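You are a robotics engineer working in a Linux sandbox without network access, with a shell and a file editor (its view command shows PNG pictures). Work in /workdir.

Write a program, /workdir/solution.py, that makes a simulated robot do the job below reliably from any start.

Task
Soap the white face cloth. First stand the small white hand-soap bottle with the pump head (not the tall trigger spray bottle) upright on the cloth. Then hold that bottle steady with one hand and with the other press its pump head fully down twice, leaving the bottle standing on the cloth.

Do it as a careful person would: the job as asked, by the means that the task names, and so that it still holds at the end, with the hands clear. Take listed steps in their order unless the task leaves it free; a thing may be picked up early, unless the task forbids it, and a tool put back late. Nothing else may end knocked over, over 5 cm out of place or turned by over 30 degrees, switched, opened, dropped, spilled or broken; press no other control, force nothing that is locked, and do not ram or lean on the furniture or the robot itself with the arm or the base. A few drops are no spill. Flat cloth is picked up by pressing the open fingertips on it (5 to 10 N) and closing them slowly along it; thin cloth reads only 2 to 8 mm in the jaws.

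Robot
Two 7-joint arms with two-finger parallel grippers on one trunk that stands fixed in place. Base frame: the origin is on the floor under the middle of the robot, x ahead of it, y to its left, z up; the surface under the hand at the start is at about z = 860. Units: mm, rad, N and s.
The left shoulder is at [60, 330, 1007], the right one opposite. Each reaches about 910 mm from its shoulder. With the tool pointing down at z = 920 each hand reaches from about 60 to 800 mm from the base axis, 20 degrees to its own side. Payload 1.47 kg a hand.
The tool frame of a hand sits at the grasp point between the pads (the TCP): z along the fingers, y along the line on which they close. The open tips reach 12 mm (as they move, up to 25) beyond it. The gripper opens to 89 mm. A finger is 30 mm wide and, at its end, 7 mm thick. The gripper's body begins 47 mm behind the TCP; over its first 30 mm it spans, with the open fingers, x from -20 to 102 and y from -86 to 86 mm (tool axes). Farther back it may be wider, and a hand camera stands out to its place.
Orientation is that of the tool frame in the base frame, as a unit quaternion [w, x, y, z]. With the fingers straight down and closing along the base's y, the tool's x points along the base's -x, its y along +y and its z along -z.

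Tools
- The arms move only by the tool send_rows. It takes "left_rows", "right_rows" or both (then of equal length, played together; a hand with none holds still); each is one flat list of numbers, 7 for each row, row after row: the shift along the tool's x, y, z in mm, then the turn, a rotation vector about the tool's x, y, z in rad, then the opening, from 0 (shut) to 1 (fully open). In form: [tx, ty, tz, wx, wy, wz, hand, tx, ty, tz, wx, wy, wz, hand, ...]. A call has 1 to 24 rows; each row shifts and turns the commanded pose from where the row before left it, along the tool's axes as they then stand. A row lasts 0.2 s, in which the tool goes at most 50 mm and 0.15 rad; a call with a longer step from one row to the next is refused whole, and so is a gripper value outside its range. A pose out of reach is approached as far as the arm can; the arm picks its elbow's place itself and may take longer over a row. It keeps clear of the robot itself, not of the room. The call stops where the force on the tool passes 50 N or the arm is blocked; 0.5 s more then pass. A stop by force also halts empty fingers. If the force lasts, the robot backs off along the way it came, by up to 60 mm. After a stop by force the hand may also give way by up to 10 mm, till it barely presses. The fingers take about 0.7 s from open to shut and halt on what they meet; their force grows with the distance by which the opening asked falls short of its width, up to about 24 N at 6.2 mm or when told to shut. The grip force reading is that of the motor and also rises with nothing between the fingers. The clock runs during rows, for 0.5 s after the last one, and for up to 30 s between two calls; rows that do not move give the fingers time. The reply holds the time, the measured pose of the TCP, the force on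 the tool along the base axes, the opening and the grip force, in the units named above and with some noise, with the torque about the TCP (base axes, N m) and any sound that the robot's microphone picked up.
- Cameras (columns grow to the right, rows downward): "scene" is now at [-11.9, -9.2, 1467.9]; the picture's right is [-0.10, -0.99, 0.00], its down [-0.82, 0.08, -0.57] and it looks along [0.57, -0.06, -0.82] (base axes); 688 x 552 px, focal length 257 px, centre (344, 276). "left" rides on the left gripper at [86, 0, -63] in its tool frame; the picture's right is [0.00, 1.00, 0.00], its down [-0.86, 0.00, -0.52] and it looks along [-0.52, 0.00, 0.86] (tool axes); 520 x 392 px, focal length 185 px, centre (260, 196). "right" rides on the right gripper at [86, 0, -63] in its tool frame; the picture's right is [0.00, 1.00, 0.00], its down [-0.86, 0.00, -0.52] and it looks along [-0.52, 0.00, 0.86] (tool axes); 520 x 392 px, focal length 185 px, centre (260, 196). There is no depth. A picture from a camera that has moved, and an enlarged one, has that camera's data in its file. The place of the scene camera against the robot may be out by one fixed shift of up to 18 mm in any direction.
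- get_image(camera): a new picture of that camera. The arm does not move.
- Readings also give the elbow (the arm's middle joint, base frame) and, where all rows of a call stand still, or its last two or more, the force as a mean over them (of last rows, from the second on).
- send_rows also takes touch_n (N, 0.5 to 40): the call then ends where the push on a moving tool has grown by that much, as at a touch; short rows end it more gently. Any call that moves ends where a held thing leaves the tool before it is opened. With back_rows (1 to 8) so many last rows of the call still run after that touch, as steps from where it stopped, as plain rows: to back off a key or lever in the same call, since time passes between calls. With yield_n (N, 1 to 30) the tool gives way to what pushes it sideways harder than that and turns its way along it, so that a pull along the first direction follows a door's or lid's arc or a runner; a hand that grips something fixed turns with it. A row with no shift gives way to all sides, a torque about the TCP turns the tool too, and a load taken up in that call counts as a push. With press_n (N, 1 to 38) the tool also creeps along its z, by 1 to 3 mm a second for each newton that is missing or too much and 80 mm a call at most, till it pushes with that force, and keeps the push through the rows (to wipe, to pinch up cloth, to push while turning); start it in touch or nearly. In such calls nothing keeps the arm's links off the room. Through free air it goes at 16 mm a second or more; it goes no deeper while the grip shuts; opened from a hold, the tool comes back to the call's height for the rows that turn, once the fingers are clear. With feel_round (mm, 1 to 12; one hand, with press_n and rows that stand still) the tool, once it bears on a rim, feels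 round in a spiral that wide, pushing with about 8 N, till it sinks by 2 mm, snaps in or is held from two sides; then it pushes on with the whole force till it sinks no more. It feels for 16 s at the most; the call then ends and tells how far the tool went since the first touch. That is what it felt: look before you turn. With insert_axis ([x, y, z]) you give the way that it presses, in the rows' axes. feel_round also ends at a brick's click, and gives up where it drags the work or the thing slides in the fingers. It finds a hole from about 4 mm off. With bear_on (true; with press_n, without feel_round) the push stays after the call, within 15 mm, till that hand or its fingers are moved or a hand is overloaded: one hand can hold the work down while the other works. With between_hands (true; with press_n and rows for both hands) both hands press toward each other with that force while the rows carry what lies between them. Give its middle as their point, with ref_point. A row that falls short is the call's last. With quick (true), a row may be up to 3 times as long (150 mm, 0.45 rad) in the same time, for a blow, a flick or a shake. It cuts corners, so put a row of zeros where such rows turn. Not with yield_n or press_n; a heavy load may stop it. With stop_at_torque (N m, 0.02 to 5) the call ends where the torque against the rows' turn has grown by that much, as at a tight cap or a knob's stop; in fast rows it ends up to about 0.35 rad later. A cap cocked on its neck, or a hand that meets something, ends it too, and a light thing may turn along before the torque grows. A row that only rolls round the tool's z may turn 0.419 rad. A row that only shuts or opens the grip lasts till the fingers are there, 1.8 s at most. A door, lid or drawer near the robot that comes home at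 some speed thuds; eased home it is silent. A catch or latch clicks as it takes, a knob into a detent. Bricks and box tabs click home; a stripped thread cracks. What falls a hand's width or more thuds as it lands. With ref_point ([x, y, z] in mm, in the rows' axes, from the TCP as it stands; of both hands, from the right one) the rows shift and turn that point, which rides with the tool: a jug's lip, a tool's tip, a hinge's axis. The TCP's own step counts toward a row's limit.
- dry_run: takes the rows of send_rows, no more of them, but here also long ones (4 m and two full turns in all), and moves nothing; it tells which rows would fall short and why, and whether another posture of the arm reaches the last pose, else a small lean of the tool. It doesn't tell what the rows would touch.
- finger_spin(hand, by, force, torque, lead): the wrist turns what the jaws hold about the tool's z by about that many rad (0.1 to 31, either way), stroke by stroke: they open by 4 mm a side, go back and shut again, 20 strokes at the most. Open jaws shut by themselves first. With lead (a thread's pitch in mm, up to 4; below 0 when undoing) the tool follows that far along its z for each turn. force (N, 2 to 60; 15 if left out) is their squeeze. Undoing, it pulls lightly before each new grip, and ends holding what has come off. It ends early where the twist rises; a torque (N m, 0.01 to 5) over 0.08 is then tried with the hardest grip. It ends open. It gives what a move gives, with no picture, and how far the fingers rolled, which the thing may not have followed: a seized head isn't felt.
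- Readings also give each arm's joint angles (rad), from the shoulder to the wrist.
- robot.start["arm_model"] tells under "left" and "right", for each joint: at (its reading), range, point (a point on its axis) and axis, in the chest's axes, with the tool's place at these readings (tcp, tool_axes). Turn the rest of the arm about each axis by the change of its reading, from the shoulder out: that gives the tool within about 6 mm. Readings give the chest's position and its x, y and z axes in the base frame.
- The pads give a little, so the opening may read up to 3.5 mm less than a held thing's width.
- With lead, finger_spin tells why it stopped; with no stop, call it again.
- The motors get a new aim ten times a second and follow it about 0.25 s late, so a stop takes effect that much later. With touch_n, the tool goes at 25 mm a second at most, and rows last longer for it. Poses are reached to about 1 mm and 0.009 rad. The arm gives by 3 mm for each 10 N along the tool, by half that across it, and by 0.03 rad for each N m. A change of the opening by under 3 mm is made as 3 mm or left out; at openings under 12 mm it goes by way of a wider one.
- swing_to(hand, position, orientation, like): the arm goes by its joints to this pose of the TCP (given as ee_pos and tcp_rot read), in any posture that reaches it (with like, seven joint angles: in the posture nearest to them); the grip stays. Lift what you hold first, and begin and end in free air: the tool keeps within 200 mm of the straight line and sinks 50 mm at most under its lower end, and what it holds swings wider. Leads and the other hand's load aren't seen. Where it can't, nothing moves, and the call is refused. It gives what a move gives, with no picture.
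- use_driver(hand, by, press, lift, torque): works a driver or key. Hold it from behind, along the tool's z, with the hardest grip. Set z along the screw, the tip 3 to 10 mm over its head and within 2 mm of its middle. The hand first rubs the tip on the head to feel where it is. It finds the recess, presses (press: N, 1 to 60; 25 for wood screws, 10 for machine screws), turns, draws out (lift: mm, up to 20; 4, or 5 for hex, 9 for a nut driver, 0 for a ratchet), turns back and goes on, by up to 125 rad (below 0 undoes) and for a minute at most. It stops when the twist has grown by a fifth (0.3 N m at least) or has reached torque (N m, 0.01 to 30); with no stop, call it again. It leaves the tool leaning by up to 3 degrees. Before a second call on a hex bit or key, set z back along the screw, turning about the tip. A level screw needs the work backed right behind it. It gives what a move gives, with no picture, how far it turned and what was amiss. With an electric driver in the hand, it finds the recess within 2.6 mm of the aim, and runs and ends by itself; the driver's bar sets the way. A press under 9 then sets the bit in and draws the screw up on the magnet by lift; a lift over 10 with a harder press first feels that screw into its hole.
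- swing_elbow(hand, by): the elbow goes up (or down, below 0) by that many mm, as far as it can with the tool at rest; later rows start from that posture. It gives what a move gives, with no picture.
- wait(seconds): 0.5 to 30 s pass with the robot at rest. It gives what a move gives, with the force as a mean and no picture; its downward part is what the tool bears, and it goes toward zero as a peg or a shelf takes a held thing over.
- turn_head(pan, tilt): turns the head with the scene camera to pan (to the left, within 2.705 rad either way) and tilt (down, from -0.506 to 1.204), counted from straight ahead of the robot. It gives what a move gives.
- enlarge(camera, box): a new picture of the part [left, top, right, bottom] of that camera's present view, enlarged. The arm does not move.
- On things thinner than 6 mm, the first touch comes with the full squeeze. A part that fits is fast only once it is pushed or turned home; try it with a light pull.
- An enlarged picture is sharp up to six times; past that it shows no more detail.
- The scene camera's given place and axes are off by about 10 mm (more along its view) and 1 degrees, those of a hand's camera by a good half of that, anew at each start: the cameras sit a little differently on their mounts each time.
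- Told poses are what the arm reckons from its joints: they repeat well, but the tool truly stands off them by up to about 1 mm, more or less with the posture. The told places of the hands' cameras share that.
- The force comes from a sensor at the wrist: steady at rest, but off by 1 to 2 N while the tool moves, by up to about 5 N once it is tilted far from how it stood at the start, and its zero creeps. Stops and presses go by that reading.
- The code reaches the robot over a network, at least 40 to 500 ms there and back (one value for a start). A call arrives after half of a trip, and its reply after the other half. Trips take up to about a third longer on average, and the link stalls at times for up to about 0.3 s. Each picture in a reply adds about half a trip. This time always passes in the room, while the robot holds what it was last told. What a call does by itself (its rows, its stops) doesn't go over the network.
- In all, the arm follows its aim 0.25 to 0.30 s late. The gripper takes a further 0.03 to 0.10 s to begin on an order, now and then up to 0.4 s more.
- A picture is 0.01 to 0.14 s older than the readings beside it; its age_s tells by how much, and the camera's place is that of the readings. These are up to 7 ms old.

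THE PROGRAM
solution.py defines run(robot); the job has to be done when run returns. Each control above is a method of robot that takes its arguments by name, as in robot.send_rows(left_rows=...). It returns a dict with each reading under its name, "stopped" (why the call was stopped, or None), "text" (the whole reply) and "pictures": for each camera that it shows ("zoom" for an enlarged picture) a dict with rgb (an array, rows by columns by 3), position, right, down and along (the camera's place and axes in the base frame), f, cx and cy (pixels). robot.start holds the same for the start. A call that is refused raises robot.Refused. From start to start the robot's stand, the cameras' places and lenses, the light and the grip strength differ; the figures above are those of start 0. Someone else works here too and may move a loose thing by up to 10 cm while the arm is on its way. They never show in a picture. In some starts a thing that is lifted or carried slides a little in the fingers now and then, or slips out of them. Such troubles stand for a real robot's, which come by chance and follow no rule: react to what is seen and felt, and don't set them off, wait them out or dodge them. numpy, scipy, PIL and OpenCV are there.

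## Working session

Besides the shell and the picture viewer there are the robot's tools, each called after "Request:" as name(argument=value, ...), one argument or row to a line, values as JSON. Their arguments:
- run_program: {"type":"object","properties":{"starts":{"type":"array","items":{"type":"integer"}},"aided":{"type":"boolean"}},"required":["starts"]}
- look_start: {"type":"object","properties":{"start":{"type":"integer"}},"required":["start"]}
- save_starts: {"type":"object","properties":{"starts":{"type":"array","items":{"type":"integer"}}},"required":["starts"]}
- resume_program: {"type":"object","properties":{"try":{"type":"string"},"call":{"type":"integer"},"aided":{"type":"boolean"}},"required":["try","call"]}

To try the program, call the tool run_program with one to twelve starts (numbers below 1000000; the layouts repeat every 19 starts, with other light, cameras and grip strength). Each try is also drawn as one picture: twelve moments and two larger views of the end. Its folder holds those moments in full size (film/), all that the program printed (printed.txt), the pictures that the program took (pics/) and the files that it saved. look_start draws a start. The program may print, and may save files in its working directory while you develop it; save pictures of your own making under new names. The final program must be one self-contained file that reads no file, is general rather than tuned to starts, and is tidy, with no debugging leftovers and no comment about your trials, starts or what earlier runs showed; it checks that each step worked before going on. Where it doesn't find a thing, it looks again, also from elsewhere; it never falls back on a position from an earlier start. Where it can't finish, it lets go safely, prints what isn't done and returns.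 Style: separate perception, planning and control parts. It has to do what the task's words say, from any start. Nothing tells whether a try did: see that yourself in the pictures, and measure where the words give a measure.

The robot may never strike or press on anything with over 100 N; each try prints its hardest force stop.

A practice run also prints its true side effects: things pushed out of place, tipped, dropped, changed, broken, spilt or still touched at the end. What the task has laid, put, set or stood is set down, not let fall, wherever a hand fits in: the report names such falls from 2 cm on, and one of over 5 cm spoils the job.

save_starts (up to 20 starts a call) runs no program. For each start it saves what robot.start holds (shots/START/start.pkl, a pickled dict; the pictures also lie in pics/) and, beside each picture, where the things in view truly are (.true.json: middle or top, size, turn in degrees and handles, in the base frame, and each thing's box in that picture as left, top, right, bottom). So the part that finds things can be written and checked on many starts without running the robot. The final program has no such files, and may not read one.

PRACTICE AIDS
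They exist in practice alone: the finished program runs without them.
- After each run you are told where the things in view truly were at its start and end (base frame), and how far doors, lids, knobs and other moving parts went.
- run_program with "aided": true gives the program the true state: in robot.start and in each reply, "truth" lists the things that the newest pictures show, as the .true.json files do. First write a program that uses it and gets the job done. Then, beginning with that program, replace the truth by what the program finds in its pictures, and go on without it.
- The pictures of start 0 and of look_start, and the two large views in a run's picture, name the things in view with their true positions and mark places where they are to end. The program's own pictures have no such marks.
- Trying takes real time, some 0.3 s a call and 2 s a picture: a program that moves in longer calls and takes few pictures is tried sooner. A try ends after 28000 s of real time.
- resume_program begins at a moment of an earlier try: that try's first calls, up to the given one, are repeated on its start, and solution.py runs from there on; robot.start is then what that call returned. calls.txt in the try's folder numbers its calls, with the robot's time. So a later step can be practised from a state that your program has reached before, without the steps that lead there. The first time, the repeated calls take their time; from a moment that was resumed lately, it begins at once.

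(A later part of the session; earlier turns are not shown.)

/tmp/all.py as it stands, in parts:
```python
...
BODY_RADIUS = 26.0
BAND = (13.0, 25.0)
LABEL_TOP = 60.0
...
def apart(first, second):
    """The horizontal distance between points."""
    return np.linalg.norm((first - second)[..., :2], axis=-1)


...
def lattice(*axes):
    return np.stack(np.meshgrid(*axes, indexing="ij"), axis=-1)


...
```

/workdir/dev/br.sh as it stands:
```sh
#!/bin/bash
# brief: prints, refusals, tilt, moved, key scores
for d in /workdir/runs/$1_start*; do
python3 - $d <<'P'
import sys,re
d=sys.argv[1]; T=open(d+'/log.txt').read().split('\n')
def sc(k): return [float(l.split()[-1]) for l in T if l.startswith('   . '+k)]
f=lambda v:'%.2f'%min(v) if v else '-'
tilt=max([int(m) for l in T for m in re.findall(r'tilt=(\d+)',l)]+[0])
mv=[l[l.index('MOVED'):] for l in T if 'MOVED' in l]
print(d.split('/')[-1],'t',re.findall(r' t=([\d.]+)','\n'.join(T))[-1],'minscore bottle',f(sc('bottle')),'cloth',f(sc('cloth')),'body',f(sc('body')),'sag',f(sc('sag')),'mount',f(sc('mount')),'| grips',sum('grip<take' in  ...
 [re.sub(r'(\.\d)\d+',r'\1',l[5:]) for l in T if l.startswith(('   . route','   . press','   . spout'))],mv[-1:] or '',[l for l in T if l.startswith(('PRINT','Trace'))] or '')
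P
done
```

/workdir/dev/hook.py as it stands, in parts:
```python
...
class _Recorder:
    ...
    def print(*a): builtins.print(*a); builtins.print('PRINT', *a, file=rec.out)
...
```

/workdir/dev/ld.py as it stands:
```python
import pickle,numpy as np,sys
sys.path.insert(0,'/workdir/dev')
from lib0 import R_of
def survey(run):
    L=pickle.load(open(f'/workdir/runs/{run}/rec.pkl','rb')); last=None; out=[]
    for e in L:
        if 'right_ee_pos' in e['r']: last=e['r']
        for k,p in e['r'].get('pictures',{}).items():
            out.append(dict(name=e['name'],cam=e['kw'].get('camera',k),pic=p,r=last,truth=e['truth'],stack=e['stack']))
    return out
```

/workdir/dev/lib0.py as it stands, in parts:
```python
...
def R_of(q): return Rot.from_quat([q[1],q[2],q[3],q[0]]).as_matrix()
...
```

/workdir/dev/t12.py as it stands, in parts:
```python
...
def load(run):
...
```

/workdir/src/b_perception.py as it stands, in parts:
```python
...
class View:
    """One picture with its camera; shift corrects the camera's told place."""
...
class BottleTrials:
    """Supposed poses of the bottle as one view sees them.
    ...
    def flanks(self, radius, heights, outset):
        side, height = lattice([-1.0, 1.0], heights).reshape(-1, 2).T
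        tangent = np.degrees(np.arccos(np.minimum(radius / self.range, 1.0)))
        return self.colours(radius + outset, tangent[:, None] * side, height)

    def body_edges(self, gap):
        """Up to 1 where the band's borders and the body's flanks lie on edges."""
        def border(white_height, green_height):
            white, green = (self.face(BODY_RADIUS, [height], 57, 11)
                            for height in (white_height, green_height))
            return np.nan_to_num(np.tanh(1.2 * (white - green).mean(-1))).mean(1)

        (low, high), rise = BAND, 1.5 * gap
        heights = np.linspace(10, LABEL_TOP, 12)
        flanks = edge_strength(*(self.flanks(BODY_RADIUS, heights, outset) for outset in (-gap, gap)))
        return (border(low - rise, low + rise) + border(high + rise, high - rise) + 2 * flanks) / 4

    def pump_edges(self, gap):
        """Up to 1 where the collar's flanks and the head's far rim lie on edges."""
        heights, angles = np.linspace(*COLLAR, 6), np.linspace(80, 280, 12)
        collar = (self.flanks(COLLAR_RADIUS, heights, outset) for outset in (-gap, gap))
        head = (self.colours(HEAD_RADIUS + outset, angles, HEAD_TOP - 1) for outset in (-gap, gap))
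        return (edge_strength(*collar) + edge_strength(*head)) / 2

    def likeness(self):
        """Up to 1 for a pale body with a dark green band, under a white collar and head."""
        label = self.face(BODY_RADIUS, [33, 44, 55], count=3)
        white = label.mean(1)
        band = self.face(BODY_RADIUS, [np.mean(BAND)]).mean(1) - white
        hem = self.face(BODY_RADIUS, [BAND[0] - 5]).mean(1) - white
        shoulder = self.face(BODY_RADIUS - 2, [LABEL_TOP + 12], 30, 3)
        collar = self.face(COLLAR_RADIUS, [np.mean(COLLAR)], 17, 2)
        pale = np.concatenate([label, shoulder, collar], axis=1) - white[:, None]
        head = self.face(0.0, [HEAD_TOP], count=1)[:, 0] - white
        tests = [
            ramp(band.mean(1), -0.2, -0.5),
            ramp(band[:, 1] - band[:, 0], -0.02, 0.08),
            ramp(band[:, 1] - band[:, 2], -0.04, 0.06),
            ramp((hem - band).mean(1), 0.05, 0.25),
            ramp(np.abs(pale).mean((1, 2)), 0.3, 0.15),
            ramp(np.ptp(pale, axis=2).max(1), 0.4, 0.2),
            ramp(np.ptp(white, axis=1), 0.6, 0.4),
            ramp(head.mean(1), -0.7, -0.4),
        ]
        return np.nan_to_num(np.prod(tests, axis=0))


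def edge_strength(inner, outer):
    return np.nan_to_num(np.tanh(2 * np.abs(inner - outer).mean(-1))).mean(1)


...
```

Request:
run_program(
  starts=[18,16,100,101,102,103,104,105,106,107],
  aided=true,
)

```text
start 18: the program ran to its end; ended at 157 s after 110 calls; force stops 0; side effects: none; picture: runs/012_start18/film.png
truly, at the start (base frame, mm): hand soap bottle middle [748.0, -223.0, 924.0], turned -117.0 degrees; face cloth middle [433.0, -132.0, 863.0], its own corners [[340.0, -35.0, 863.0], [334.0, -219.0, 864.0], [520.0, -226.0, 863.0], [525.0, -42.0, 863.0]], 100% lying open; soap pump middle [747.0, -222.0, 1003.0], slid to -0.0 (shut 0.0, open 9.0); lighter button middle [597.0, 59.0, 884.0], slid to -0.0 (shut 0.0, open 5.0); candle lighter middle [599.0, 78.0, 870.0], turned 86.0 degrees; plastic scraper middle [594.0, -135.0, 867.0], turned -86.0 degrees; small dish middle [605.0, -295.0, 875.0], turned -90.0 degrees
truly, at the end (base frame, mm): hand soap bottle middle [434.0, -139.0, 928.0], turned 73.0 degrees; face cloth middle [433.0, -132.0, 863.0], its own corners [[340.0, -35.0, 863.0], [334.0, -219.0, 864.0], [520.0, -226.0, 863.0], [525.0, -42.0, 863.0]], 100% lying open; soap pump middle [435.0, -139.0, 1007.0], slid to -0.0 (shut 0.0, open 9.0); small dish middle [605.0, -295.0, 875.0], turned -90.0 degrees; hair dryer middle [666.0, -540.0, 883.0], turned -90.0 degrees; bath oil cap middle [739.0, -291.0, 975.0], turned -125.0 degrees; hair dryer plug middle [650.0, -738.0, 1053.0], turned 180.0 degrees
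truly, parts that move: soap pump slides from 0 (shut) to 9 (open) mm: -0 at the start, -0 to 9 on the way, -0 at the end; lighter button slides from 0 (shut) to 5 (open) mm: -0 at the start, -0 to -0 on the way, -0 at the end; floss lid turns from 0 (shut) to 120 (open) degrees: -0 at the start, -0 to -0 on the way, -0 at the end; cool shot button slides from 0 (shut) to 4 (open) mm: -0 at the start, -0 to -0 on the way, -0 at the end; lighter safety slide slides from 0 (shut) to 10 (open) mm: 0 at the start, 0 to 0 on the way, 0 at the end; hair dryer switch slides from 0 (shut) to 28 (open) mm: 0 at the start, 0 to 0 on the way, 0 at the end; corner cabinet drawer slides from 0 (shut) to 615 (open) mm: 0 at the start, 0 to 0 on the way, 0 at the end; top vanity drawer slides from 0 (shut) to 615 (open) mm: 0 at the start, 0 to 0 on the way, 0 at the end

start 16: the program ran to its end; ended at 147 s after 109 calls; force stops 0; side effects: none; picture: runs/012_start16/film.png
truly, at the start (base frame, mm): hand soap bottle middle [648.0, -323.0, 924.0], turned -117.0 degrees; face cloth middle [333.0, -232.0, 863.0], its own corners [[240.0, -135.0, 863.0], [234.0, -319.0, 864.0], [420.0, -326.0, 863.0], [425.0, -142.0, 863.0]], 100% lying open; soap pump middle [647.0, -322.0, 1003.0], slid to -0.0 (shut 0.0, open 9.0); lighter button middle [497.0, -41.0, 884.0], slid to -0.0 (shut 0.0, open 5.0); candle lighter middle [499.0, -21.0, 870.0], turned 86.0 degrees; plastic scraper middle [494.0, -235.0, 867.0], turned -86.0 degrees; candle snuffer middle [563.0, 90.0, 877.0], turned 88.0 degrees; candle lid middle [645.0, -75.0, 923.0], turned -90.0 degrees; jar candle middle [645.0, -75.0, 893.0], turned -90.0 degrees
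truly, at the end (base frame, mm): hand soap bottle middle [334.0, -236.0, 928.0], turned 62.0 degrees; face cloth middle [333.0, -232.0, 863.0], its own corners [[240.0, -135.0, 863.0], [234.0, -319.0, 864.0], [420.0, -326.0, 863.0], [425.0, -142.0, 863.0]], 100% lying open; soap pump middle [336.0, -237.0, 1007.0], slid to -0.0 (shut 0.0, open 9.0); bath oil cap middle [639.0, -391.0, 975.0], turned -125.0 degrees; small dish middle [505.0, -395.0, 875.0], turned -90.0 degrees; mouthwash cap middle [665.0, -270.0, 970.0], turned -130.0 degrees; bath oil bottle middle [639.0, -391.0, 919.0], turned -125.0 degrees; plastic scraper middle [494.0, -235.0, 867.0], turned -86.0 degrees; mouthwash bottle middle [665.0, -270.0, 918.0], turned -130.0 degrees; hair dryer middle [566.0, -639.0, 883.0], turned -90.0 degrees; spray bottle trigger middle [735.0, 160.0, 1085.0], turned to -0.0 degrees (shut 0.0, open 20.0); sponge middle [630.0, 250.0, 876.0]
truly, parts that move: soap pump slides from 0 (shut) to 9 (open) mm: -0 at the start, -0 to 9 on the way, -0 at the end; lighter button slides from 0 (shut) to 5 (open) mm: -0 at the start, -0 to -0 on the way, -0 at the end; spray bottle trigger turns from 0 (shut) to 20 (open) degrees: -0 at the start, -0 to -0 on the way, -0 at the end; floss lid turns from 0 (shut) to 120 (open) degrees: -0 at the start, -0 to -0 on the way, -0 at the end; cool shot button slides from 0 (shut) to 4 (open) mm: -0 at the start, -0 to -0 on the way, -0 at the end; hair dryer switch slides from 0 (shut) to 28 (open) mm: 0 at the start, 0 to 0 on the way, 0 at the end; lighter safety slide slides from 0 (shut) to 10 (open) mm: 0 at the start, 0 to 0 on the way, 0 at the end; top vanity drawer slides from 0 (shut) to 615 (open) mm: 0 at the start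, 0 to 0 on the way, 0 at the end

start 100: the program ran to its end; ended at 162 s after 110 calls; force stops 0; side effects: none; picture: runs/012_start100/film.png
truly, at the start (base frame, mm): hand soap bottle middle [698.0, -173.0, 924.0], turned -117.0 degrees; face cloth middle [383.0, -82.0, 863.0], its own corners [[290.0, 15.0, 863.0], [284.0, -169.0, 864.0], [470.0, -176.0, 863.0], [475.0, 8.0, 863.0]], 100% lying open; soap pump middle [697.0, -172.0, 1003.0], slid to -0.0 (shut 0.0, open 9.0); lighter button middle [547.0, 109.0, 884.0], slid to -0.0 (shut 0.0, open 5.0); small dish middle [555.0, -245.0, 875.0], turned -90.0 degrees; candle lighter middle [549.0, 129.0, 870.0], turned 86.0 degrees
truly, at the end (base frame, mm): hand soap bottle middle [386.0, -92.0, 928.0], turned 73.0 degrees; face cloth middle [383.0, -82.0, 863.0], its own corners [[290.0, 15.0, 863.0], [284.0, -169.0, 864.0], [470.0, -176.0, 863.0], [475.0, 8.0, 863.0]], 100% lying open; soap pump middle [387.0, -92.0, 1007.0], slid to -0.0 (shut 0.0, open 9.0); hair dryer middle [616.0, -489.0, 883.0], turned -90.0 degrees; hair dryer plug middle [600.0, -688.0, 1053.0], turned 180.0 degrees; small dish middle [555.0, -245.0, 875.0], turned -90.0 degrees; bath oil cap middle [689.0, -241.0, 975.0], turned -125.0 degrees; spray bottle trigger middle [785.0, 310.0, 1085.0], turned to -0.0 degrees (shut 0.0, open 20.0); candle snuffer middle [613.0, 240.0, 877.0], turned 88.0 degrees; sponge middle [680.0, 400.0, 876.0]; bath oil bottle middle [689.0, -241.0, 919.0], turned -125.0 degrees
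truly, parts that move: soap pump slides from 0 (shut) to 9 (open) mm: -0 at the start, -0 to 9 on the way, -0 at the end; lighter button slides from 0 (shut) to 5 (open) mm: -0 at the start, -0 to -0 on the way, -0 at the end; spray bottle trigger turns from 0 (shut) to 20 (open) degrees: -0 at the start, -0 to -0 on the way, -0 at the end; floss lid turns from 0 (shut) to 120 (open) degrees: -0 at the start, -0 to -0 on the way, -0 at the end; lighter safety slide slides from 0 (shut) to 10 (open) mm: 0 at the start, 0 to 0 on the way, 0 at the end; top vanity drawer slides from 0 (shut) to 615 (open) mm: 0 at the start, 0 to 0 on the way, 0 at the end; cool shot button slides from 0 (shut) to 4 (open) mm: -0 at the start, -0 to -0 on the way, -0 at the end; hair dryer switch slides from 0 (shut) to 28 (open) mm: 0 at the start, 0 to 0 on the way, 0 at the end

start 101: the program ran to its end; ended at 158 s after 110 calls; force stops 0; side effects: none; picture: runs/012_start101/film.png
truly, at the start (base frame, mm): hand soap bottle middle [748.0, -223.0, 924.0], turned -117.0 degrees; face cloth middle [433.0, -132.0, 863.0], its own corners [[340.0, -35.0, 863.0], [334.0, -219.0, 864.0], [520.0, -226.0, 863.0], [525.0, -42.0, 863.0]], 100% lying open; soap pump middle [747.0, -222.0, 1003.0], slid to -0.0 (shut 0.0, open 9.0); lighter button middle [597.0, 59.0, 884.0], slid to -0.0 (shut 0.0, open 5.0); candle lighter middle [599.0, 78.0, 870.0], turned 86.0 degrees; plastic scraper middle [594.0, -135.0, 867.0], turned -86.0 degrees
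truly, at the end (base frame, mm): hand soap bottle middle [435.0, -135.0, 928.0], turned 77.0 degrees; face cloth middle [433.0, -132.0, 863.0], its own corners [[340.0, -35.0, 863.0], [334.0, -219.0, 864.0], [520.0, -226.0, 863.0], [525.0, -42.0, 863.0]], 100% lying open; soap pump middle [437.0, -135.0, 1007.0], slid to -0.0 (shut 0.0, open 9.0); small dish middle [605.0, -295.0, 875.0], turned -90.0 degrees; hair dryer middle [666.0, -540.0, 883.0], turned -90.0 degrees; bath oil cap middle [739.0, -291.0, 975.0], turned -125.0 degrees; hair dryer plug middle [650.0, -738.0, 1053.0], turned 180.0 degrees
truly, parts that move: soap pump slides from 0 (shut) to 9 (open) mm: -0 at the start, -0 to 9 on the way, -0 at the end; lighter button slides from 0 (shut) to 5 (open) mm: -0 at the start, -0 to -0 on the way, -0 at the end; floss lid turns from 0 (shut) to 120 (open) degrees: -0 at the start, -0 to -0 on the way, -0 at the end; lighter safety slide slides from 0 (shut) to 10 (open) mm: 0 at the start, 0 to 0 on the way, 0 at the end; top vanity drawer slides from 0 (shut) to 615 (open) mm: 0 at the start, 0 to 0 on the way, 0 at the end; cool shot button slides from 0 (shut) to 4 (open) mm: -0 at the start, -0 to -0 on the way, -0 at the end; hair dryer switch slides from 0 (shut) to 28 (open) mm: 0 at the start, 0 to 0 on the way, 0 at the end; corner cabinet drawer slides from 0 (shut) to 615 (open) mm: 0 at the start, 0 to 0 on the way, 0 at the end

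start 102: the program ran to its end; ended at 197 s after 110 calls; force stops 0; side effects: none; picture: runs/012_start102/film.png
truly, at the start (base frame, mm): hand soap bottle middle [648.0, -273.0, 924.0], turned -117.0 degrees; face cloth middle [333.0, -182.0, 863.0], its own corners [[240.0, -85.0, 863.0], [234.0, -269.0, 864.0], [420.0, -276.0, 863.0], [425.0, -92.0, 863.0]], 100% lying open; soap pump middle [647.0, -272.0, 1003.0], slid to -0.0 (shut 0.0, open 9.0); lighter button middle [497.0, 9.0, 884.0], slid to -0.0 (shut 0.0, open 5.0); candle lighter middle [499.0, 29.0, 870.0], turned 86.0 degrees; plastic scraper middle [494.0, -185.0, 867.0], turned -86.0 degrees; small dish middle [505.0, -345.0, 875.0], turned -90.0 degrees; bath oil cap middle [639.0, -341.0, 975.0], turned -125.0 degrees; candle lid middle [645.0, -25.0, 923.0], turned -90.0 degrees; candle snuffer middle [563.0, 140.0, 877.0], turned 88.0 degrees; jar candle middle [645.0, -25.0, 893.0], turned -90.0 degrees; mouthwash cap middle [665.0, -220.0, 970.0], turned -130.0 degrees; bath oil bottle middle [639.0, -341.0, 919.0], turned -125.0 degrees
truly, at the end (base frame, mm): hand soap bottle middle [338.0, -191.0, 928.0], turned 64.0 degrees; face cloth middle [333.0, -182.0, 863.0], its own corners [[240.0, -85.0, 863.0], [234.0, -269.0, 864.0], [420.0, -276.0, 863.0], [425.0, -92.0, 863.0]], 100% lying open; soap pump middle [340.0, -191.0, 1007.0], slid to -0.0 (shut 0.0, open 9.0); bath oil cap middle [639.0, -341.0, 975.0], turned -125.0 degrees; small dish middle [505.0, -345.0, 875.0], turned -90.0 degrees; bath oil bottle middle [639.0, -341.0, 919.0], turned -125.0 degrees; hair dryer middle [566.0, -589.0, 883.0], turned -90.0 degrees; mouthwash cap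 middle [665.0, -220.0, 970.0], turned -130.0 degrees; spray bottle trigger middle [735.0, 210.0, 1085.0], turned to -0.0 degrees (shut 0.0, open 20.0); sponge middle [630.0, 300.0, 876.0]; plastic scraper middle [494.0, -185.0, 867.0], turned -86.0 degrees; hair dryer plug middle [550.0, -788.0, 1053.0], turned 180.0 degrees; mouthwash bottle middle [665.0, -220.0, 918.0], turned -130.0 degrees; electric toothbrush middle [750.0, 375.0, 967.0], turned -90.0 degrees
truly, parts that move: soap pump slides from 0 (shut) to 9 (open) mm: -0 at the start, -0 to 9 on the way, -0 at the end; lighter button slides from 0 (shut) to 5 (open) mm: -0 at the start, -0 to -0 on the way, -0 at the end; spray bottle trigger turns from 0 (shut) to 20 (open) degrees: -0 at the start, -0 to -0 on the way, -0 at the end; floss lid turns from 0 (shut) to 120 (open) degrees: -0 at the start, -0 to -0 on the way, -0 at the end; cool shot button slides from 0 (shut) to 4 (open) mm: -0 at the start, -0 to -0 on the way, -0 at the end; lighter safety slide slides from 0 (shut) to 10 (open) mm: 0 at the start, 0 to 0 on the way, 0 at the end; hair dryer switch slides from 0 (shut) to 28 (open) mm: 0 at the start, 0 to 0 on the way, 0 at the end; corner cabinet drawer slides from 0 (shut) to 615 (open) mm: 0 at the start, 0 to 0 on the way, 0 at the end

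start 103: the program ran to its end; ended at 182 s after 134 calls; force stops 0; side effects: none; picture: runs/012_start103/film.png
truly, at the start (base frame, mm): hand soap bottle middle [648.0, -372.0, 924.0], turned -117.0 degrees; face cloth middle [333.0, -282.0, 863.0], its own corners [[240.0, -185.0, 863.0], [234.0, -369.0, 864.0], [420.0, -376.0, 863.0], [425.0, -192.0, 863.0]], 100% lying open; soap pump middle [647.0, -372.0, 1003.0], slid to -0.0 (shut 0.0, open 9.0); lighter button middle [497.0, -91.0, 884.0], slid to -0.0 (shut 0.0, open 5.0); candle lighter middle [499.0, -71.0, 870.0], turned 86.0 degrees; small dish middle [505.0, -445.0, 875.0], turned -90.0 degrees; bath oil cap middle [639.0, -441.0, 975.0], turned -125.0 degrees; candle snuffer middle [563.0, 40.0, 877.0], turned 88.0 degrees; plastic scraper middle [494.0, -285.0, 867.0], turned -86.0 degrees; candle lid middle [645.0, -125.0, 923.0], turned -90.0 degrees; bath oil bottle middle [639.0, -441.0, 919.0], turned -125.0 degrees; mouthwash cap middle [665.0, -320.0, 970.0], turned -130.0 degrees; hair dryer middle [566.0, -689.0, 883.0], turned -90.0 degrees; jar candle middle [645.0, -125.0, 893.0], turned -90.0 degrees
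truly, at the end (base frame, mm): hand soap bottle middle [340.0, -289.0, 928.0], turned 53.0 degrees; face cloth middle [333.0, -282.0, 863.0], its own corners [[240.0, -185.0, 863.0], [234.0, -369.0, 864.0], [420.0, -376.0, 863.0], [425.0, -192.0, 863.0]], 100% lying open; soap pump middle [342.0, -290.0, 1007.0], slid to -0.0 (shut 0.0, open 9.0); bath oil cap middle [639.0, -441.0, 975.0], turned -125.0 degrees; small dish middle [505.0, -445.0, 875.0], turned -90.0 degrees; mouthwash cap middle [665.0, -320.0, 970.0], turned -130.0 degrees; plastic scraper middle [494.0, -285.0, 867.0], turned -86.0 degrees; bath oil bottle middle [639.0, -441.0, 919.0], turned -125.0 degrees; mouthwash bottle middle [665.0, -320.0, 918.0], turned -130.0 degrees; lighter safety slide middle [494.0, -141.0, 882.0], slid to 0.0 (shut 0.0, open 10.0)
truly, parts that move: soap pump slides from 0 (shut) to 9 (open) mm: -0 at the start, -0 to 9 on the way, -0 at the end; lighter button slides from 0 (shut) to 5 (open) mm: -0 at the start, -0 to -0 on the way, -0 at the end; lighter safety slide slides from 0 (shut) to 10 (open) mm: 0 at the start, 0 to 0 on the way, 0 at the end; floss lid turns from 0 (shut) to 120 (open) degrees: -0 at the start, -0 to -0 on the way, -0 at the end; cool shot button slides from 0 (shut) to 4 (open) mm: -0 at the start, -0 to -0 on the way, -0 at the end; top vanity drawer slides from 0 (shut) to 615 (open) mm: 0 at the start, 0 to 0 on the way, 0 at the end; hair dryer switch slides from 0 (shut) to 28 (open) mm: 0 at the start, 0 to 0 on the way, 0 at the end; corner cabinet drawer slides from 0 (shut) to 615 (open) mm: 0 at the start, 0 to 0 on the way, 0 at the end

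start 104: the program ran to its end; ended at 178 s after 120 calls; force stops 0; side effects: none; picture: runs/012_start104/film.png
truly, at the start (base frame, mm): hand soap bottle middle [698.0, -272.0, 924.0], turned -117.0 degrees; face cloth middle [383.0, -182.0, 863.0], its own corners [[290.0, -85.0, 863.0], [284.0, -269.0, 864.0], [470.0, -276.0, 863.0], [475.0, -92.0, 863.0]], 100% lying open; soap pump middle [697.0, -272.0, 1003.0], slid to -0.0 (shut 0.0, open 9.0); lighter button middle [547.0, 9.0, 884.0], slid to -0.0 (shut 0.0, open 5.0); candle lighter middle [549.0, 29.0, 870.0], turned 86.0 degrees
truly, at the end (base frame, mm): hand soap bottle middle [382.0, -184.0, 928.0], turned 73.0 degrees; face cloth middle [383.0, -182.0, 863.0], its own corners [[290.0, -85.0, 863.0], [284.0, -269.0, 864.0], [470.0, -276.0, 863.0], [475.0, -92.0, 863.0]], 100% lying open; soap pump middle [384.0, -185.0, 1007.0], slid to -0.0 (shut 0.0, open 9.0); bath oil cap middle [689.0, -341.0, 975.0], turned -125.0 degrees; small dish middle [555.0, -345.0, 875.0], turned -90.0 degrees; hair dryer middle [616.0, -589.0, 883.0], turned -90.0 degrees; bath oil bottle middle [689.0, -341.0, 919.0], turned -125.0 degrees; plastic scraper middle [544.0, -185.0, 867.0], turned -86.0 degrees; mouthwash cap middle [715.0, -220.0, 970.0], turned -130.0 degrees; spray bottle trigger middle [784.0, 210.0, 1085.0], turned to -0.0 degrees (shut 0.0, open 20.0); sponge middle [680.0, 300.0, 876.0]
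truly, parts that move: soap pump slides from 0 (shut) to 9 (open) mm: -0 at the start, -0 to 9 on the way, -0 at the end; lighter button slides from 0 (shut) to 5 (open) mm: -0 at the start, -0 to -0 on the way, -0 at the end; spray bottle trigger turns from 0 (shut) to 20 (open) degrees: -0 at the start, -0 to -0 on the way, -0 at the end; floss lid turns from 0 (shut) to 120 (open) degrees: -0 at the start, -0 to -0 on the way, -0 at the end; lighter safety slide slides from 0 (shut) to 10 (open) mm: 0 at the start, 0 to 0 on the way, 0 at the end; top vanity drawer slides from 0 (shut) to 615 (open) mm: 0 at the start, 0 to 0 on the way, 0 at the end; cool shot button slides from 0 (shut) to 4 (open) mm: -0 at the start, -0 to -0 on the way, -0 at the end; hair dryer switch slides from 0 (shut) to 28 (open) mm: 0 at the start, 0 to 0 on the way, 0 at the end

start 105: the program ran to its end; ended at 182 s after 112 calls; force stops 0; side effects: none; picture: runs/012_start105/film.png
truly, at the start (base frame, mm): hand soap bottle middle [748.0, -373.0, 924.0], turned -117.0 degrees; face cloth middle [433.0, -282.0, 863.0], its own corners [[340.0, -185.0, 863.0], [334.0, -369.0, 864.0], [520.0, -376.0, 863.0], [525.0, -192.0, 863.0]], 100% lying open; soap pump middle [747.0, -372.0, 1003.0], slid to -0.0 (shut 0.0, open 9.0); lighter button middle [597.0, -91.0, 884.0], slid to -0.0 (shut 0.0, open 5.0); candle lighter middle [599.0, -72.0, 870.0], turned 86.0 degrees
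truly, at the end (base frame, mm): hand soap bottle middle [437.0, -283.0, 928.0], turned 67.0 degrees; face cloth middle [433.0, -282.0, 863.0], its own corners [[340.0, -185.0, 863.0], [334.0, -369.0, 864.0], [520.0, -376.0, 863.0], [525.0, -192.0, 863.0]], 100% lying open; soap pump middle [439.0, -284.0, 1007.0], slid to -0.0 (shut 0.0, open 9.0); small dish middle [605.0, -445.0, 875.0], turned -90.0 degrees; plastic scraper middle [594.0, -285.0, 867.0], turned -86.0 degrees; bath oil cap middle [739.0, -441.0, 975.0], turned -125.0 degrees; mouthwash cap middle [765.0, -320.0, 970.0], turned -130.0 degrees
truly, parts that move: soap pump slides from 0 (shut) to 9 (open) mm: -0 at the start, -0 to 9 on the way, -0 at the end; lighter button slides from 0 (shut) to 5 (open) mm: -0 at the start, -0 to -0 on the way, -0 at the end; lighter safety slide slides from 0 (shut) to 10 (open) mm: 0 at the start, 0 to 0 on the way, 0 at the end; floss lid turns from 0 (shut) to 120 (open) degrees: -0 at the start, -0 to -0 on the way, -0 at the end; top vanity drawer slides from 0 (shut) to 615 (open) mm: 0 at the start, 0 to 0 on the way, 0 at the end; cool shot button slides from 0 (shut) to 4 (open) mm: -0 at the start, -0 to -0 on the way, -0 at the end; hair dryer switch slides from 0 (shut) to 28 (open) mm: 0 at the start, 0 to 0 on the way, 0 at the end; corner cabinet drawer slides from 0 (shut) to 615 (open) mm: 0 at the start, 0 to 0 on the way, 0 at the end

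start 106: the program ran to its end; ended at 150 s after 110 calls; force stops 0; side effects: none; picture: runs/012_start106/film.png
truly, at the start (base frame, mm): hand soap bottle middle [648.0, -323.0, 924.0], turned -117.0 degrees; face cloth middle [333.0, -232.0, 863.0], its own corners [[240.0, -135.0, 863.0], [234.0, -319.0, 864.0], [420.0, -326.0, 863.0], [425.0, -142.0, 863.0]], 100% lying open; soap pump middle [647.0, -322.0, 1003.0], slid to -0.0 (shut 0.0, open 9.0); bath oil cap middle [639.0, -391.0, 975.0], turned -125.0 degrees; small dish middle [505.0, -395.0, 875.0], turned -90.0 degrees; lighter button middle [497.0, -41.0, 884.0], slid to -0.0 (shut 0.0, open 5.0); candle lighter middle [499.0, -21.0, 870.0], turned 86.0 degrees; bath oil bottle middle [639.0, -391.0, 919.0], turned -125.0 degrees; mouthwash cap middle [665.0, -270.0, 970.0], turned -130.0 degrees; hair dryer middle [566.0, -639.0, 883.0], turned -90.0 degrees; plastic scraper middle [494.0, -235.0, 867.0], turned -86.0 degrees; candle snuffer middle [563.0, 90.0, 877.0], turned 88.0 degrees; cool shot button middle [550.0, -658.0, 887.0], slid to -0.0 (shut 0.0, open 4.0); candle lid middle [645.0, -75.0, 923.0], turned -90.0 degrees; mouthwash bottle middle [665.0, -270.0, 918.0], turned -130.0 degrees
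truly, at the end (base frame, mm): hand soap bottle middle [339.0, -234.0, 928.0], turned 52.0 degrees; face cloth middle [333.0, -232.0, 863.0], its own corners [[240.0, -135.0, 863.0], [234.0, -319.0, 864.0], [420.0, -326.0, 863.0], [425.0, -142.0, 863.0]], 100% lying open; soap pump middle [340.0, -235.0, 1007.0], slid to -0.0 (shut 0.0, open 9.0); bath oil cap middle [639.0, -391.0, 975.0], turned -125.0 degrees; small dish middle [505.0, -395.0, 875.0], turned -90.0 degrees; mouthwash cap middle [665.0, -270.0, 970.0], turned -130.0 degrees; bath oil bottle middle [639.0, -391.0, 919.0], turned -125.0 degrees; plastic scraper middle [494.0, -235.0, 867.0], turned -86.0 degrees; hair dryer middle [566.0, -639.0, 883.0], turned -90.0 degrees; mouthwash bottle middle [665.0, -270.0, 918.0], turned -130.0 degrees; spray bottle trigger middle [735.0, 160.0, 1085.0], turned to -0.0 degrees (shut 0.0, open 20.0); sponge middle [630.0, 250.0, 876.0]
truly, parts that move: soap pump slides from 0 (shut) to 9 (open) mm: -0 at the start, -0 to 9 on the way, -0 at the end; lighter button slides from 0 (shut) to 5 (open) mm: -0 at the start, -0 to -0 on the way, -0 at the end; cool shot button slides from 0 (shut) to 4 (open) mm: -0 at the start, -0 to -0 on the way, -0 at the end; spray bottle trigger turns from 0 (shut) to 20 (open) degrees: -0 at the start, -0 to -0 on the way, -0 at the end; floss lid turns from 0 (shut) to 120 (open) degrees: -0 at the start, -0 to -0 on the way, -0 at the end; lighter safety slide slides from 0 (shut) to 10 (open) mm: 0 at the start, 0 to 0 on the way, 0 at the end; top vanity drawer slides from 0 (shut) to 615 (open) mm: 0 at the start, 0 to 0 on the way, 0 at the end; hair dryer switch slides from 0 (shut) to 28 (open) mm: 0 at the start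, 0 to 0 on the way, 0 at the end

start 107: the program ran to its end; ended at 195 s after 110 calls; force stops 0; side effects: none; picture: runs/012_start107/film.png
truly, at the start (base frame, mm): hand soap bottle middle [698.0, -173.0, 924.0], turned -117.0 degrees; face cloth middle [383.0, -82.0, 863.0], its own corners [[290.0, 15.0, 863.0], [284.0, -169.0, 864.0], [470.0, -176.0, 863.0], [475.0, 8.0, 863.0]], 100% lying open; soap pump middle [697.0, -172.0, 1003.0], slid to -0.0 (shut 0.0, open 9.0); lighter button middle [547.0, 109.0, 884.0], slid to -0.0 (shut 0.0, open 5.0); candle lighter middle [549.0, 129.0, 870.0], turned 86.0 degrees; plastic scraper middle [544.0, -85.0, 867.0], turned -86.0 degrees; small dish middle [555.0, -245.0, 875.0], turned -90.0 degrees
truly, at the end (base frame, mm): hand soap bottle middle [390.0, -84.0, 928.0], turned 68.0 degrees; face cloth middle [383.0, -82.0, 863.0], its own corners [[290.0, 15.0, 863.0], [284.0, -169.0, 864.0], [470.0, -176.0, 863.0], [475.0, 8.0, 863.0]], 100% lying open; soap pump middle [391.0, -84.0, 1007.0], slid to -0.0 (shut 0.0, open 9.0); hair dryer middle [616.0, -489.0, 883.0], turned -90.0 degrees; hair dryer plug middle [600.0, -688.0, 1053.0], turned 180.0 degrees; small dish middle [555.0, -245.0, 875.0], turned -90.0 degrees; bath oil cap middle [689.0, -241.0, 975.0], turned -125.0 degrees; spray bottle trigger middle [785.0, 310.0, 1085.0], turned to -0.0 degrees (shut 0.0, open 20.0); candle snuffer middle [613.0, 240.0, 877.0], turned 88.0 degrees; sponge middle [680.0, 400.0, 876.0]; bath oil bottle middle [689.0, -241.0, 919.0], turned -125.0 degrees
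truly, parts that move: soap pump slides from 0 (shut) to 9 (open) mm: -0 at the start, -0 to 9 on the way, -0 at the end; lighter button slides from 0 (shut) to 5 (open) mm: -0 at the start, -0 to -0 on the way, -0 at the end; spray bottle trigger turns from 0 (shut) to 20 (open) degrees: -0 at the start, -0 to -0 on the way, -0 at the end; floss lid turns from 0 (shut) to 120 (open) degrees: -0 at the start, -0 to -0 on the way, -0 at the end; lighter safety slide slides from 0 (shut) to 10 (open) mm: 0 at the start, 0 to 0 on the way, 0 at the end; top vanity drawer slides from 0 (shut) to 615 (open) mm: 0 at the start, 0 to 0 on the way, 0 at the end; cool shot button slides from 0 (shut) to 4 (open) mm: -0 at the start, -0 to -0 on the way, -0 at the end; hair dryer switch slides from 0 (shut) to 28 (open) mm: 0 at the start, 0 to 0 on the way, 0 at the end
```

```bash
cd /workdir && dev/br.sh 012
```

```text
012_start100 t 162.1 minscore bottle 0.57 cloth 0.81 body 0.47 sag 0.45 mount 0.62 | grips 1 touch 0 tilt 1 ['route 17.0 6.2 186', 'spout 150.0 0.7 0.6', 'press -0.9 10.5 20.5', 'press -0.9 10.5 21.1']  
012_start101 t 157.6 minscore bottle 0.66 cloth 0.80 body 0.67 sag 0.46 mount 0.75 | grips 1 touch 0 tilt 1 ['route 17.0 2.2 198', 'spout 150.0 0.8 0.6', 'press -1.2 10.7 20.3', 'press -1.2 10.1 20.4']  
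012_start102 t 196.0 minscore bottle 0.70 cloth 0.76 body 0.55 sag 0.43 mount 0.70 | grips 1 touch 0 tilt 1 ['route 17.0 6.0 191', 'spout 150.0 0.8 0.6', 'press -1.0 10.4 22.1', 'press -0.7 10.7 22.1']  
012_start103 t 181.5 minscore bottle 0.30 cloth 0.75 body 0.49 sag 0.41 mount 0.69 | grips 3 touch 4 tilt 1 ['route 17.0 5.1 193', 'spout 150.0 0.8 0.6', 'press -1.0 10.7 22.6', 'press -0.9 10.8 22.5']  
012_start104 t 177.4 minscore bottle 0.68 cloth 0.77 body 0.56 sag 0.43 mount 0.65 | grips 2 touch 1 tilt 4 ['route 17.0 5.2 191', 'spout 150.0 0.8 0.6', 'press -0.7 10.2 21.4', 'press -0.7 10.2 21.9']  
012_start105 t 181.7 minscore bottle 0.73 cloth 0.79 body 0.74 sag 0.49 mount 0.58 | grips 1 touch 0 tilt 1 ['route 17.0 -0.3 195', 'spout 150.0 0.8 0.6', 'press -1.2 10.3 20.5', 'press -1.2 10.0 20.8']  
012_start106 t 150.2 minscore bottle 0.69 cloth 0.81 body 0.72 sag 0.53 mount 0.61 | grips 1 touch 0 tilt 1 ['route 17.0 6.0 191', 'spout 157.5 0.7 0.6', 'press -0.9 10.5 23.2', 'press -0.9 10.5 22.9']  
012_start107 t 194.6 minscore bottle 0.58 cloth 0.81 body 0.57 sag 0.49 mount 0.56 | grips 1 touch 0 tilt 1 ['route 17.0 3.7 200', 'spout 157.5 0.8 0.6', 'press -1.7 10.3 20.3', 'press -1.7 10.5 20.3']  
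012_start16 t 146.5 minscore bottle 0.57 cloth 0.77 body 0.63 sag 0.48 mount 0.65 | grips 1 touch 0 tilt 1 ['route 17.0 1.2 195', 'spout 150.0 0.8 0.6', 'press -1.0 10.9 22.7', 'press -1.5 10.3 20.0']  
012_start18 t 157.1 minscore bottle 0.57 cloth 0.81 body 0.57 sag 0.41 mount 0.72 | grips 1 touch 0 tilt 1 ['route 17.0 3.7 193', 'spout 150.0 0.8 0.6', 'press -0.7 10.7 20.3', 'press -1.0 10.3 20.1']  
```

```bash
cd /workdir && cat > dev/cv.sh <<'E'
#!/bin/bash
grep -v "get_image\|enlarge\|ROUTE\|MAPPED" /workdir/runs/$1/log.txt | sed 's/send_rows //; s/\.0\([],]\)/\1/g; s/, /,/g; s/ right p=/ /; s/<bring_bottle//; s/<<module>//; s/\["stopped in row \([0-9]*\).*| B/TOUCH\1 | B/; s/\([0-9]\.[0-9][0-9]\)[0-9]*/\1/g; s/  */ /g'
E
chmod +x dev/cv.sh; dev/cv.sh 012_start103 | grep -B12 -A8 "bottle.* 0\.3[0-9]$" | head -60; echo; dev/cv.sh 012_start104 | grep -B4 -A10 "tilt=[34]" | head -40
```

```text
 . sag [-0.8 -0.3] 0.59
#76 t=93.8 move<carry [343.2,-321.9,1006.8] F=[0.2,0.4,-1.4] w=23.8 | B=[348,-325,936] y=-122.0 tilt=1
 . sag [-1. 3.5] 0.47
#78 t=96.6 move<carry [333,-284,1006.9] F=[0.3,0.5,-1.5] w=23.8 | B=[337,-288,936] y=-134.0 tilt=1
 . sag [-1.3 3.7] 0.46
#80 t=98.2 move<carry [333.5,-280.9,1007.1] F=[0,0.2,-2.1] w=23.8 TOUCH4 | B=[337,-286,936] y=-148.0 tilt=1
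 . sag [-1.9 4.5] 0.43
#82 t=101.0 move<carry [340.3,-280.9,1007.5] F=[-0.4,-0.3,-2.2] w=23.8 | B=[338,-286,937] y=154.0 tilt=1
 . sag [-2.6 4.8] 0.40
#84 t=103.0 move<set_down<carry [340.1,-279.9,1000.6] F=[-0.3,-0.3,-1] w=23.1 TOUCH6 | B=[338,-286,928] y=150.0 tilt=1
#85 t=104.0 grip<set_down<carry [339.9,-279.9,999.5] F=[-0.3,-0.1,-0.1] w=48.8 | B=[338,-286,928] y=151.0 tilt=0
#86 t=105.5 move<reach<close_in [351.2,-259.4,1068.9] F=[0,-0.5,0] w=48.8 | B=[338,-286,928] y=151.0 tilt=0
 . bottle [ 336.5 -287.2 864.5 0. 0. ] 0.30
 . lean [0.6 0.6] 0.60
#88 t=107.9 move<reach<close_in [340.4,-279.1,993.7] F=[-0.5,-0.1,0] w=48.8 | B=[338,-286,928] y=151.0 tilt=0
 . bottle [ 336. -286.3 864.5 0. 0. ] 0.41
#90 t=109.4 grip<take<carry [340.2,-279,994.1] F=[-0.3,-0.2,0] w=23.8 | B=[337,-286,928] y=150.0 tilt=0
 . bottle [ 335.9 -286.5 864.5 0. 0. ] 0.42
 . sag [0. 0.] 0.42
#92 t=110.6 move<lift<carry [339.8,-279.4,1006.4] F=[-0.3,-0.5,-1.8] w=23.8 | B=[337,-286,940] y=151.0 tilt=1
 . sag [ 0. -1.5] 0.41

#50 t=62.9 move<carry [617.6,-395.7,1005.8] F=[-0.1,0.1,-2.1] w=23.8 | B=[624,-399,941] y=-117.0 tilt=1
 . sag [-0.2 0. ] 0.78
#52 t=65.9 move<carry [579.9,-426.4,1005.2] F=[-0.1,-0.1,-1.7] w=23.8 | B=[586,-431,940] y=-116.0 tilt=1
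 . sag [-0.8 -0.6] 0.76
#54 t=68.9 move<carry [530.6,-431.7,1005.4] F=[0,-0.1,-2.2] w=23.8 | B=[538,-437,939] y=-114.0 tilt=3
 . sag [-1. -4.3] 0.71
#56 t=71.9 move<carry [489.7,-404.9,1005.7] F=[-0.3,0.2,-2] w=23.8 | B=[497,-409,940] y=-114.0 tilt=3
 . sag [-0.4 -4.2] 0.72
#58 t=75.0 move<carry [462.9,-362.4,1005.2] F=[0.2,-0.1,-2.4] w=23.8 | B=[471,-368,940] y=-114.0 tilt=3
 . sag [-0.5 -4.2] 0.61
#60 t=78.0 move<carry [441.1,-318.6,1005.6] F=[-0.3,-0.2,-2] w=23.8 | B=[449,-323,940] y=-114.0 tilt=3
 . sag [-0.7 -4.8] 0.65
#62 t=81.0 move<set_down<carry [442,-318.5,990.8] F=[-0.1,-0.1,-1.9] w=23.8 TOUCH10 | B=[449,-323,925] y=-114.0 tilt=3
#63 t=82.4 grip<set_down<carry [442.2,-318.5,990.9] F=[-0.2,-0.1,0.2] w=49.0 | B=[453,-324,924] y=-114.0 tilt=0
#64 t=84.1 move<reach<close_in [421,-305.6,1067.6] F=[0,-0.2,-0.1] w=49.0 | B=[453,-324,924] y=-114.0 tilt=0
 . bottle [ 453.9 -324.3 860. 0. 0. ] 0.71
 . lean [0.4 0. ] 0.68
#66 t=86.6 move<reach<close_in [446.4,-319.2,988.6] F=[-0.1,0,-0.5] w=49.0 | B=[453,-324,924] y=-114.0 tilt=0
 . bottle [ 453.7 -323.6 860. 0. 0. ] 0.76
#68 t=88.3 grip<take<carry [446.3,-319,988.7] F=[-0.4,-0.6,-0.1] w=23.8 | B=[453,-323,924] y=-114.0 tilt=0
 . bottle [ 453.7 -323.5 860. 0. 0. ] 0.76
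 . sag [0. 0.] 0.76
#70 t=90.0 move<lift<carry [446.4,-319.2,1006.2] F=[-0.2,0.1,-2.3] w=23.8 | B=[453,-324,941] y=-114.0 tilt=1
--
#74 t=96.2 move<carry [396.1,-227.5,1006.5] F=[0,-0.1,-2.1] w=23.8 | B=[403,-232,942] y=-114.0 tilt=1
 . sag [0.3 0.4] 0.60
#76 t=99.3 move<carry [378.5,-180.3,1005.3] F=[-0.1,-0.3,-2.1] w=23.8 | B=[385,-184,940] y=-113.0 tilt=0
 . sag [0.4 1.2] 0.53
#78 t=102.3 move<carry [385.7,-176.9,1006.1] F=[0,0,-2.2] w=23.8 | B=[386,-186,940] y=-173.0 tilt=4
 . sag [ 1.4 -3.5] 0.44
#80 t=105.3 move<carry [393.3,-182,1006] F=[-0.1,0.1,-1.9] w=23.8 | B=[386,-187,940] y=127.0 tilt=4
 . sag [ 1.5 -1.8] 0.42
#82 t=108.2 move<carry [393.7,-190,1005.8] F=[-0.3,0.2,-1.9] w=23.8 | B=[385,-186,939] y=72.0 tilt=3
#83 t=110.6 move<set_down [393.5,-189.7,994.5] F=[-0.3,-0.1,-0.3] w=23.8 TOUCH9 | B=[386,-186,928] y=73.0 tilt=3
#84 t=111.7 grip<set_down [393.5,-189.7,994.6] F=[0,0,0] w=49.0 | B=[385,-186,928] y=73.0 tilt=3
#85 t=114.1 move<raise_worker [393.8,-190.1,1139.7] F=[-0.2,0,-0.2] w=49.0 | B=[385,-186,928] y=73.0 tilt=3
#86 t=117.2 swing_to swing<hold_bottle [386,-185.6,1161.9] F=[-0.4,0.1,0.6] w=49.0 | B=[385,-186,928] y=73.0 tilt=3
#87 t=118.5 grip<hold_bottle [385.9,-185.8,1161.7] F=[-0.2,-0.1,0] w=0.0 | B=[385,-186,928] y=73.0 tilt=3
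#88 t=123.8 swing_to swing<hold_bottle left p=[293.8,-133.4,1050.2] F=[0.1,0.1,0.1] w=88.9 | B=[385,-186,928] y=73.0 tilt=3
 . cloth [ 382.9 -183. 0. ] 0.76
```

```bash
cd /workdir && cat > dev/t14.py <<'E'
import sys,pickle,time,re,json,glob; sys.path.insert(0,'dev')
for f in 'a_head b_perception c_planning'.split(): exec(open(f'src/{f}.py').read())
from ld import *
from PIL import Image
np.set_printoptions(precision=2,suppress=True,linewidth=200)
D=[]
def dbg(*a): D.append(a)
def views(run):
    T=open(f'runs/{run}/log.txt').read().split('\n'); L=pickle.load(open(f'runs/{run}/rec.pkl','rb'))
    err={}; k=None; out=[]; last={}
    for l in T:
        m=re.match(r'#(\d+) ',l)
        if m: k=int(m.group(1))
        if l.startswith('   . mount'): err[L[k]['kw']['camera']]=np.array([float(x) for x in re.search(r'\[(.*)\]',l).group(1).split()])
        if l.startswith('   . bottle') and L[k]['name']=='get_image':
            e=L[k]; cam=e['kw']['camera']; pic=e['r']['pictures'][cam]
            r=[x['r'] for x in L[:k+1] if cam+'_tcp_rot' in x['r']]
            v=View(pic,R_of(r[-1][cam+'_tcp_rot'])@err[cam] if cam!='scene' else 0)
            f=np.array([float(x) for x in re.search(r'\[(.*)\]',l).group(1).split()])[:3]
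            out.append((run,k,cam,[s for s in e['stack'] if s not in('view','calibrating_view')][0],v,f,np.array(e['truth']['hand soap bottle']['centre'])-[0,0,64]))
    return out
def rival(v,f,reach=130,cell=2.):
    g=lattice(np.arange(-reach,reach+1,cell),np.arange(-reach,reach+1,cell),[0]).reshape(-1,3); g=g[np.linalg.norm(g,axis=1)>25]
    P=np.pad(f+g,((0,0),(0,2))); s=BottleTrials(v,P).likeness(); ok=s>0
    if not ok.any(): return 0,0
    P=P[ok]; e=np.maximum(BottleTrials(v,P).body_edges(1.5),BottleTrials(v,P).body_edges(3)); return s.max(),(s[ok]*e).max()
if __name__=='__main__':
    from collections import defaultdict
    G=defaultdict(list)
    for run in sorted(r.split('/')[1] for p in sys.argv[1:] for r in glob.glob(f'runs/{p}_*')):
        for run,k,cam,where,v,f,t in views(run):
            if cam!='scene' and apart(f,t)>20: continue
            b=BottleTrials(v,np.r_[f,0,0][None]); G[(cam,where,f[2]>862)].append([b.likeness()[0],b.body_edges(1.5)[0],b.likeness()[0]*b.body_edges(1.5)[0],*rival(v,f),apart(f,t)])
    for k,a in G.items():
        a=np.array(a); print(k,len(a),'min like/edge/prod',a[:,:3].min(0),'median',np.median(a[:,:3],0),'max rival like/prod',a[:,3:5].max(0),'err max',a[:,5].max().round(1))
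E
time python3 dev/t14.py 010 011 012
```

```text
('scene', 'scene_view', np.False_) 29 min like/edge/prod [1.   0.42 0.42] median [1.   0.58 0.58] max rival like/prod [0.44 0.13] err max 49.4
('right', 'survey', np.False_) 50 min like/edge/prod [1.   0.58 0.58] median [1.   0.72 0.72] max rival like/prod [0.46 0.16] err max 3.5
('right', 'close_in', np.False_) 56 min like/edge/prod [0.88 0.67 0.67] median [1.   0.82 0.81] max rival like/prod [0.73 0.23] err max 3.1
('right', 'take', np.False_) 28 min like/edge/prod [0.78 0.76 0.66] median [1.   0.82 0.81] max rival like/prod [0.75 0.27] err max 3.1
('left', 'hold_bottle', np.True_) 22 min like/edge/prod [0.99 0.7  0.7 ] median [1.   0.76 0.76] max rival like/prod [0.96 0.15] err max 3.7
('left', '<module>', np.True_) 20 min like/edge/prod [1.   0.69 0.69] median [1.   0.75 0.75] max rival like/prod [0.84 0.17] err max 3.9
('right', 'close_in', np.True_) 8 min like/edge/prod [1.  0.3 0.3] median [1.   0.48 0.48] max rival like/prod [0.12 0.05] err max 2.0
('right', 'take', np.True_) 4 min like/edge/prod [0.95 0.42 0.42] median [1.   0.53 0.51] max rival like/prod [0.21 0.06] err max 1.2
real	0m19.525s
user	0m19.470s
sys	0m0.377s
```

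```bash
cd /workdir && cp src/b_perception.py /tmp/b_old.py && python3 - <<'E'
p='/workdir/src/b_perception.py'; s=open(p).read()
old=s[s.index("        (low, high), rise = BAND"):s.index("    def pump_edges")]
new='''        def flanks(heights):
            return edge_strength(*(self.flanks(BODY_RADIUS, heights, outset) for outset in (-gap, gap)))

        (low, high), rise = BAND, 1.5 * gap
        label, band = flanks(np.linspace(high + 4, LABEL_TOP, 9)), flanks(np.linspace(low + 2, high - 2, 4))
        sides = 1.5 * np.maximum(label, band) + 0.5 * np.minimum(label, band)
        return (border(low - rise, low + rise) + border(high + rise, high - rise) + sides) / 4

'''
s=s.replace(old,new).replace("return np.nan_to_num(np.prod(tests, axis=0))","return np.nan_to_num(np.prod(tests, axis=0)) ** 2")
open(p,'w').write(s)
E
sed -i 's/            b=BottleTrials(v,np.r_\[f,0,0\]\[None\])/            f=find_bottle(v,f,20); b=BottleTrials(v,np.r_[f,0,0][None])/' dev/t14.py; python3 dev/t14.py 010 011 012
```

```text
Traceback (most recent call last):
  File "/workdir/dev/t14.py", line 33, in <module>
    f=find_bottle(v,f,20); b=BottleTrials(v,np.r_[f,0,0][None]); G[(cam,where,f[2]>862)].append([b.likeness()[0],b.body_edges(1.5)[0],b.likeness()[0]*b.body_edges(1.5)[0],*rival(v,f),apart(f,t)])
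                             ~~~~~~~~~~~~^^^^^^^^^^^^^^^^^^^^^^
  File "<string>", line 109, in __init__
IndexError: index 2 is out of bounds for axis 1 with size 0
```

```bash
cd /workdir && sed -i 's/            f=find_bottle(v,f,20); b=/            g=find_bottle(v,f,20)\n            if g is None: print("MISS",run,k,cam,where,D[-1]); g=D[-1][1][:3]\n            f=g; b=/' dev/t14.py; python3 dev/t14.py 010 011 012
```

```text
MISS 012_start103 87 right close_in ('bottle', array([ 336.5, -287.2,  864.5,    0. ,    0. ]), 0.2857280969619751)
('scene', 'scene_view', np.False_) 29 min like/edge/prod [1.   0.41 0.41] median [1.   0.64 0.64] max rival like/prod [0.17 0.05] err max 49.8
('right', 'survey', np.False_) 50 min like/edge/prod [1.  0.6 0.6] median [1.   0.74 0.74] max rival like/prod [0.21 0.08] err max 3.5
('right', 'close_in', np.False_) 56 min like/edge/prod [1.   0.68 0.68] median [1.   0.84 0.84] max rival like/prod [0.53 0.16] err max 3.1
('right', 'take', np.False_) 28 min like/edge/prod [1.   0.78 0.78] median [1.   0.85 0.85] max rival like/prod [0.7  0.27] err max 3.1
('left', 'hold_bottle', np.True_) 22 min like/edge/prod [1.   0.76 0.76] median [1.   0.81 0.81] max rival like/prod [0.81 0.12] err max 4.6
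('left', '<module>', np.True_) 20 min like/edge/prod [1.   0.74 0.74] median [1.  0.8 0.8] max rival like/prod [0.61 0.13] err max 6.4
('right', 'close_in', np.True_) 8 min like/edge/prod [1.   0.29 0.29] median [1.   0.46 0.46] max rival like/prod [0.01 0.  ] err max 1.9
('right', 'take', np.True_) 4 min like/edge/prod [0.99 0.4  0.4 ] median [1.  0.5 0.5] max rival like/prod [0.04 0.02] err max 1.5
```

```bash
cd /workdir && cp /tmp/b_old.py src/b_perception.py && sed -i 's/return np.nan_to_num(np.prod(tests, axis=0))/return np.nan_to_num(np.prod(tests, axis=0)) ** 2/' src/b_perception.py && python3 dev/t14.py 010 011 012; python3 - <<'E'
import sys,pickle; sys.path.insert(0,'/workdir/dev')
from PIL import Image
import numpy as np
a=pickle.load(open('/workdir/runs/012_start103/rec.pkl','rb'))
ims=[a[k]['r']['pictures']['right']['rgb'] for k in (83,87,89)]
Image.fromarray(np.hstack(ims)).save('/workdir/pics/z.png')
E
```

```text
('scene', 'scene_view', np.False_) 29 min like/edge/prod [1.   0.42 0.42] median [1.   0.58 0.58] max rival like/prod [0.19 0.06] err max 49.7
('right', 'survey', np.False_) 50 min like/edge/prod [1.   0.58 0.58] median [1.   0.72 0.72] max rival like/prod [0.21 0.07] err max 3.6
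('right', 'close_in', np.False_) 56 min like/edge/prod [1.   0.67 0.67] median [1.   0.82 0.82] max rival like/prod [0.53 0.16] err max 3.1
('right', 'take', np.False_) 28 min like/edge/prod [1.   0.76 0.76] median [1.   0.82 0.82] max rival like/prod [0.59 0.2 ] err max 3.1
('left', 'hold_bottle', np.True_) 22 min like/edge/prod [1.  0.7 0.7] median [1.   0.76 0.76] max rival like/prod [1.   0.17] err max 3.6
('left', '<module>', np.True_) 20 min like/edge/prod [1.   0.69 0.69] median [1.   0.74 0.74] max rival like/prod [0.69 0.14] err max 7.3
('right', 'close_in', np.True_) 8 min like/edge/prod [1.  0.3 0.3] median [1.   0.48 0.48] max rival like/prod [0.02 0.01] err max 2.1
('right', 'take', np.True_) 4 min like/edge/prod [1.   0.42 0.42] median [1.   0.51 0.51] max rival like/prod [0.05 0.01] err max 1.2
```

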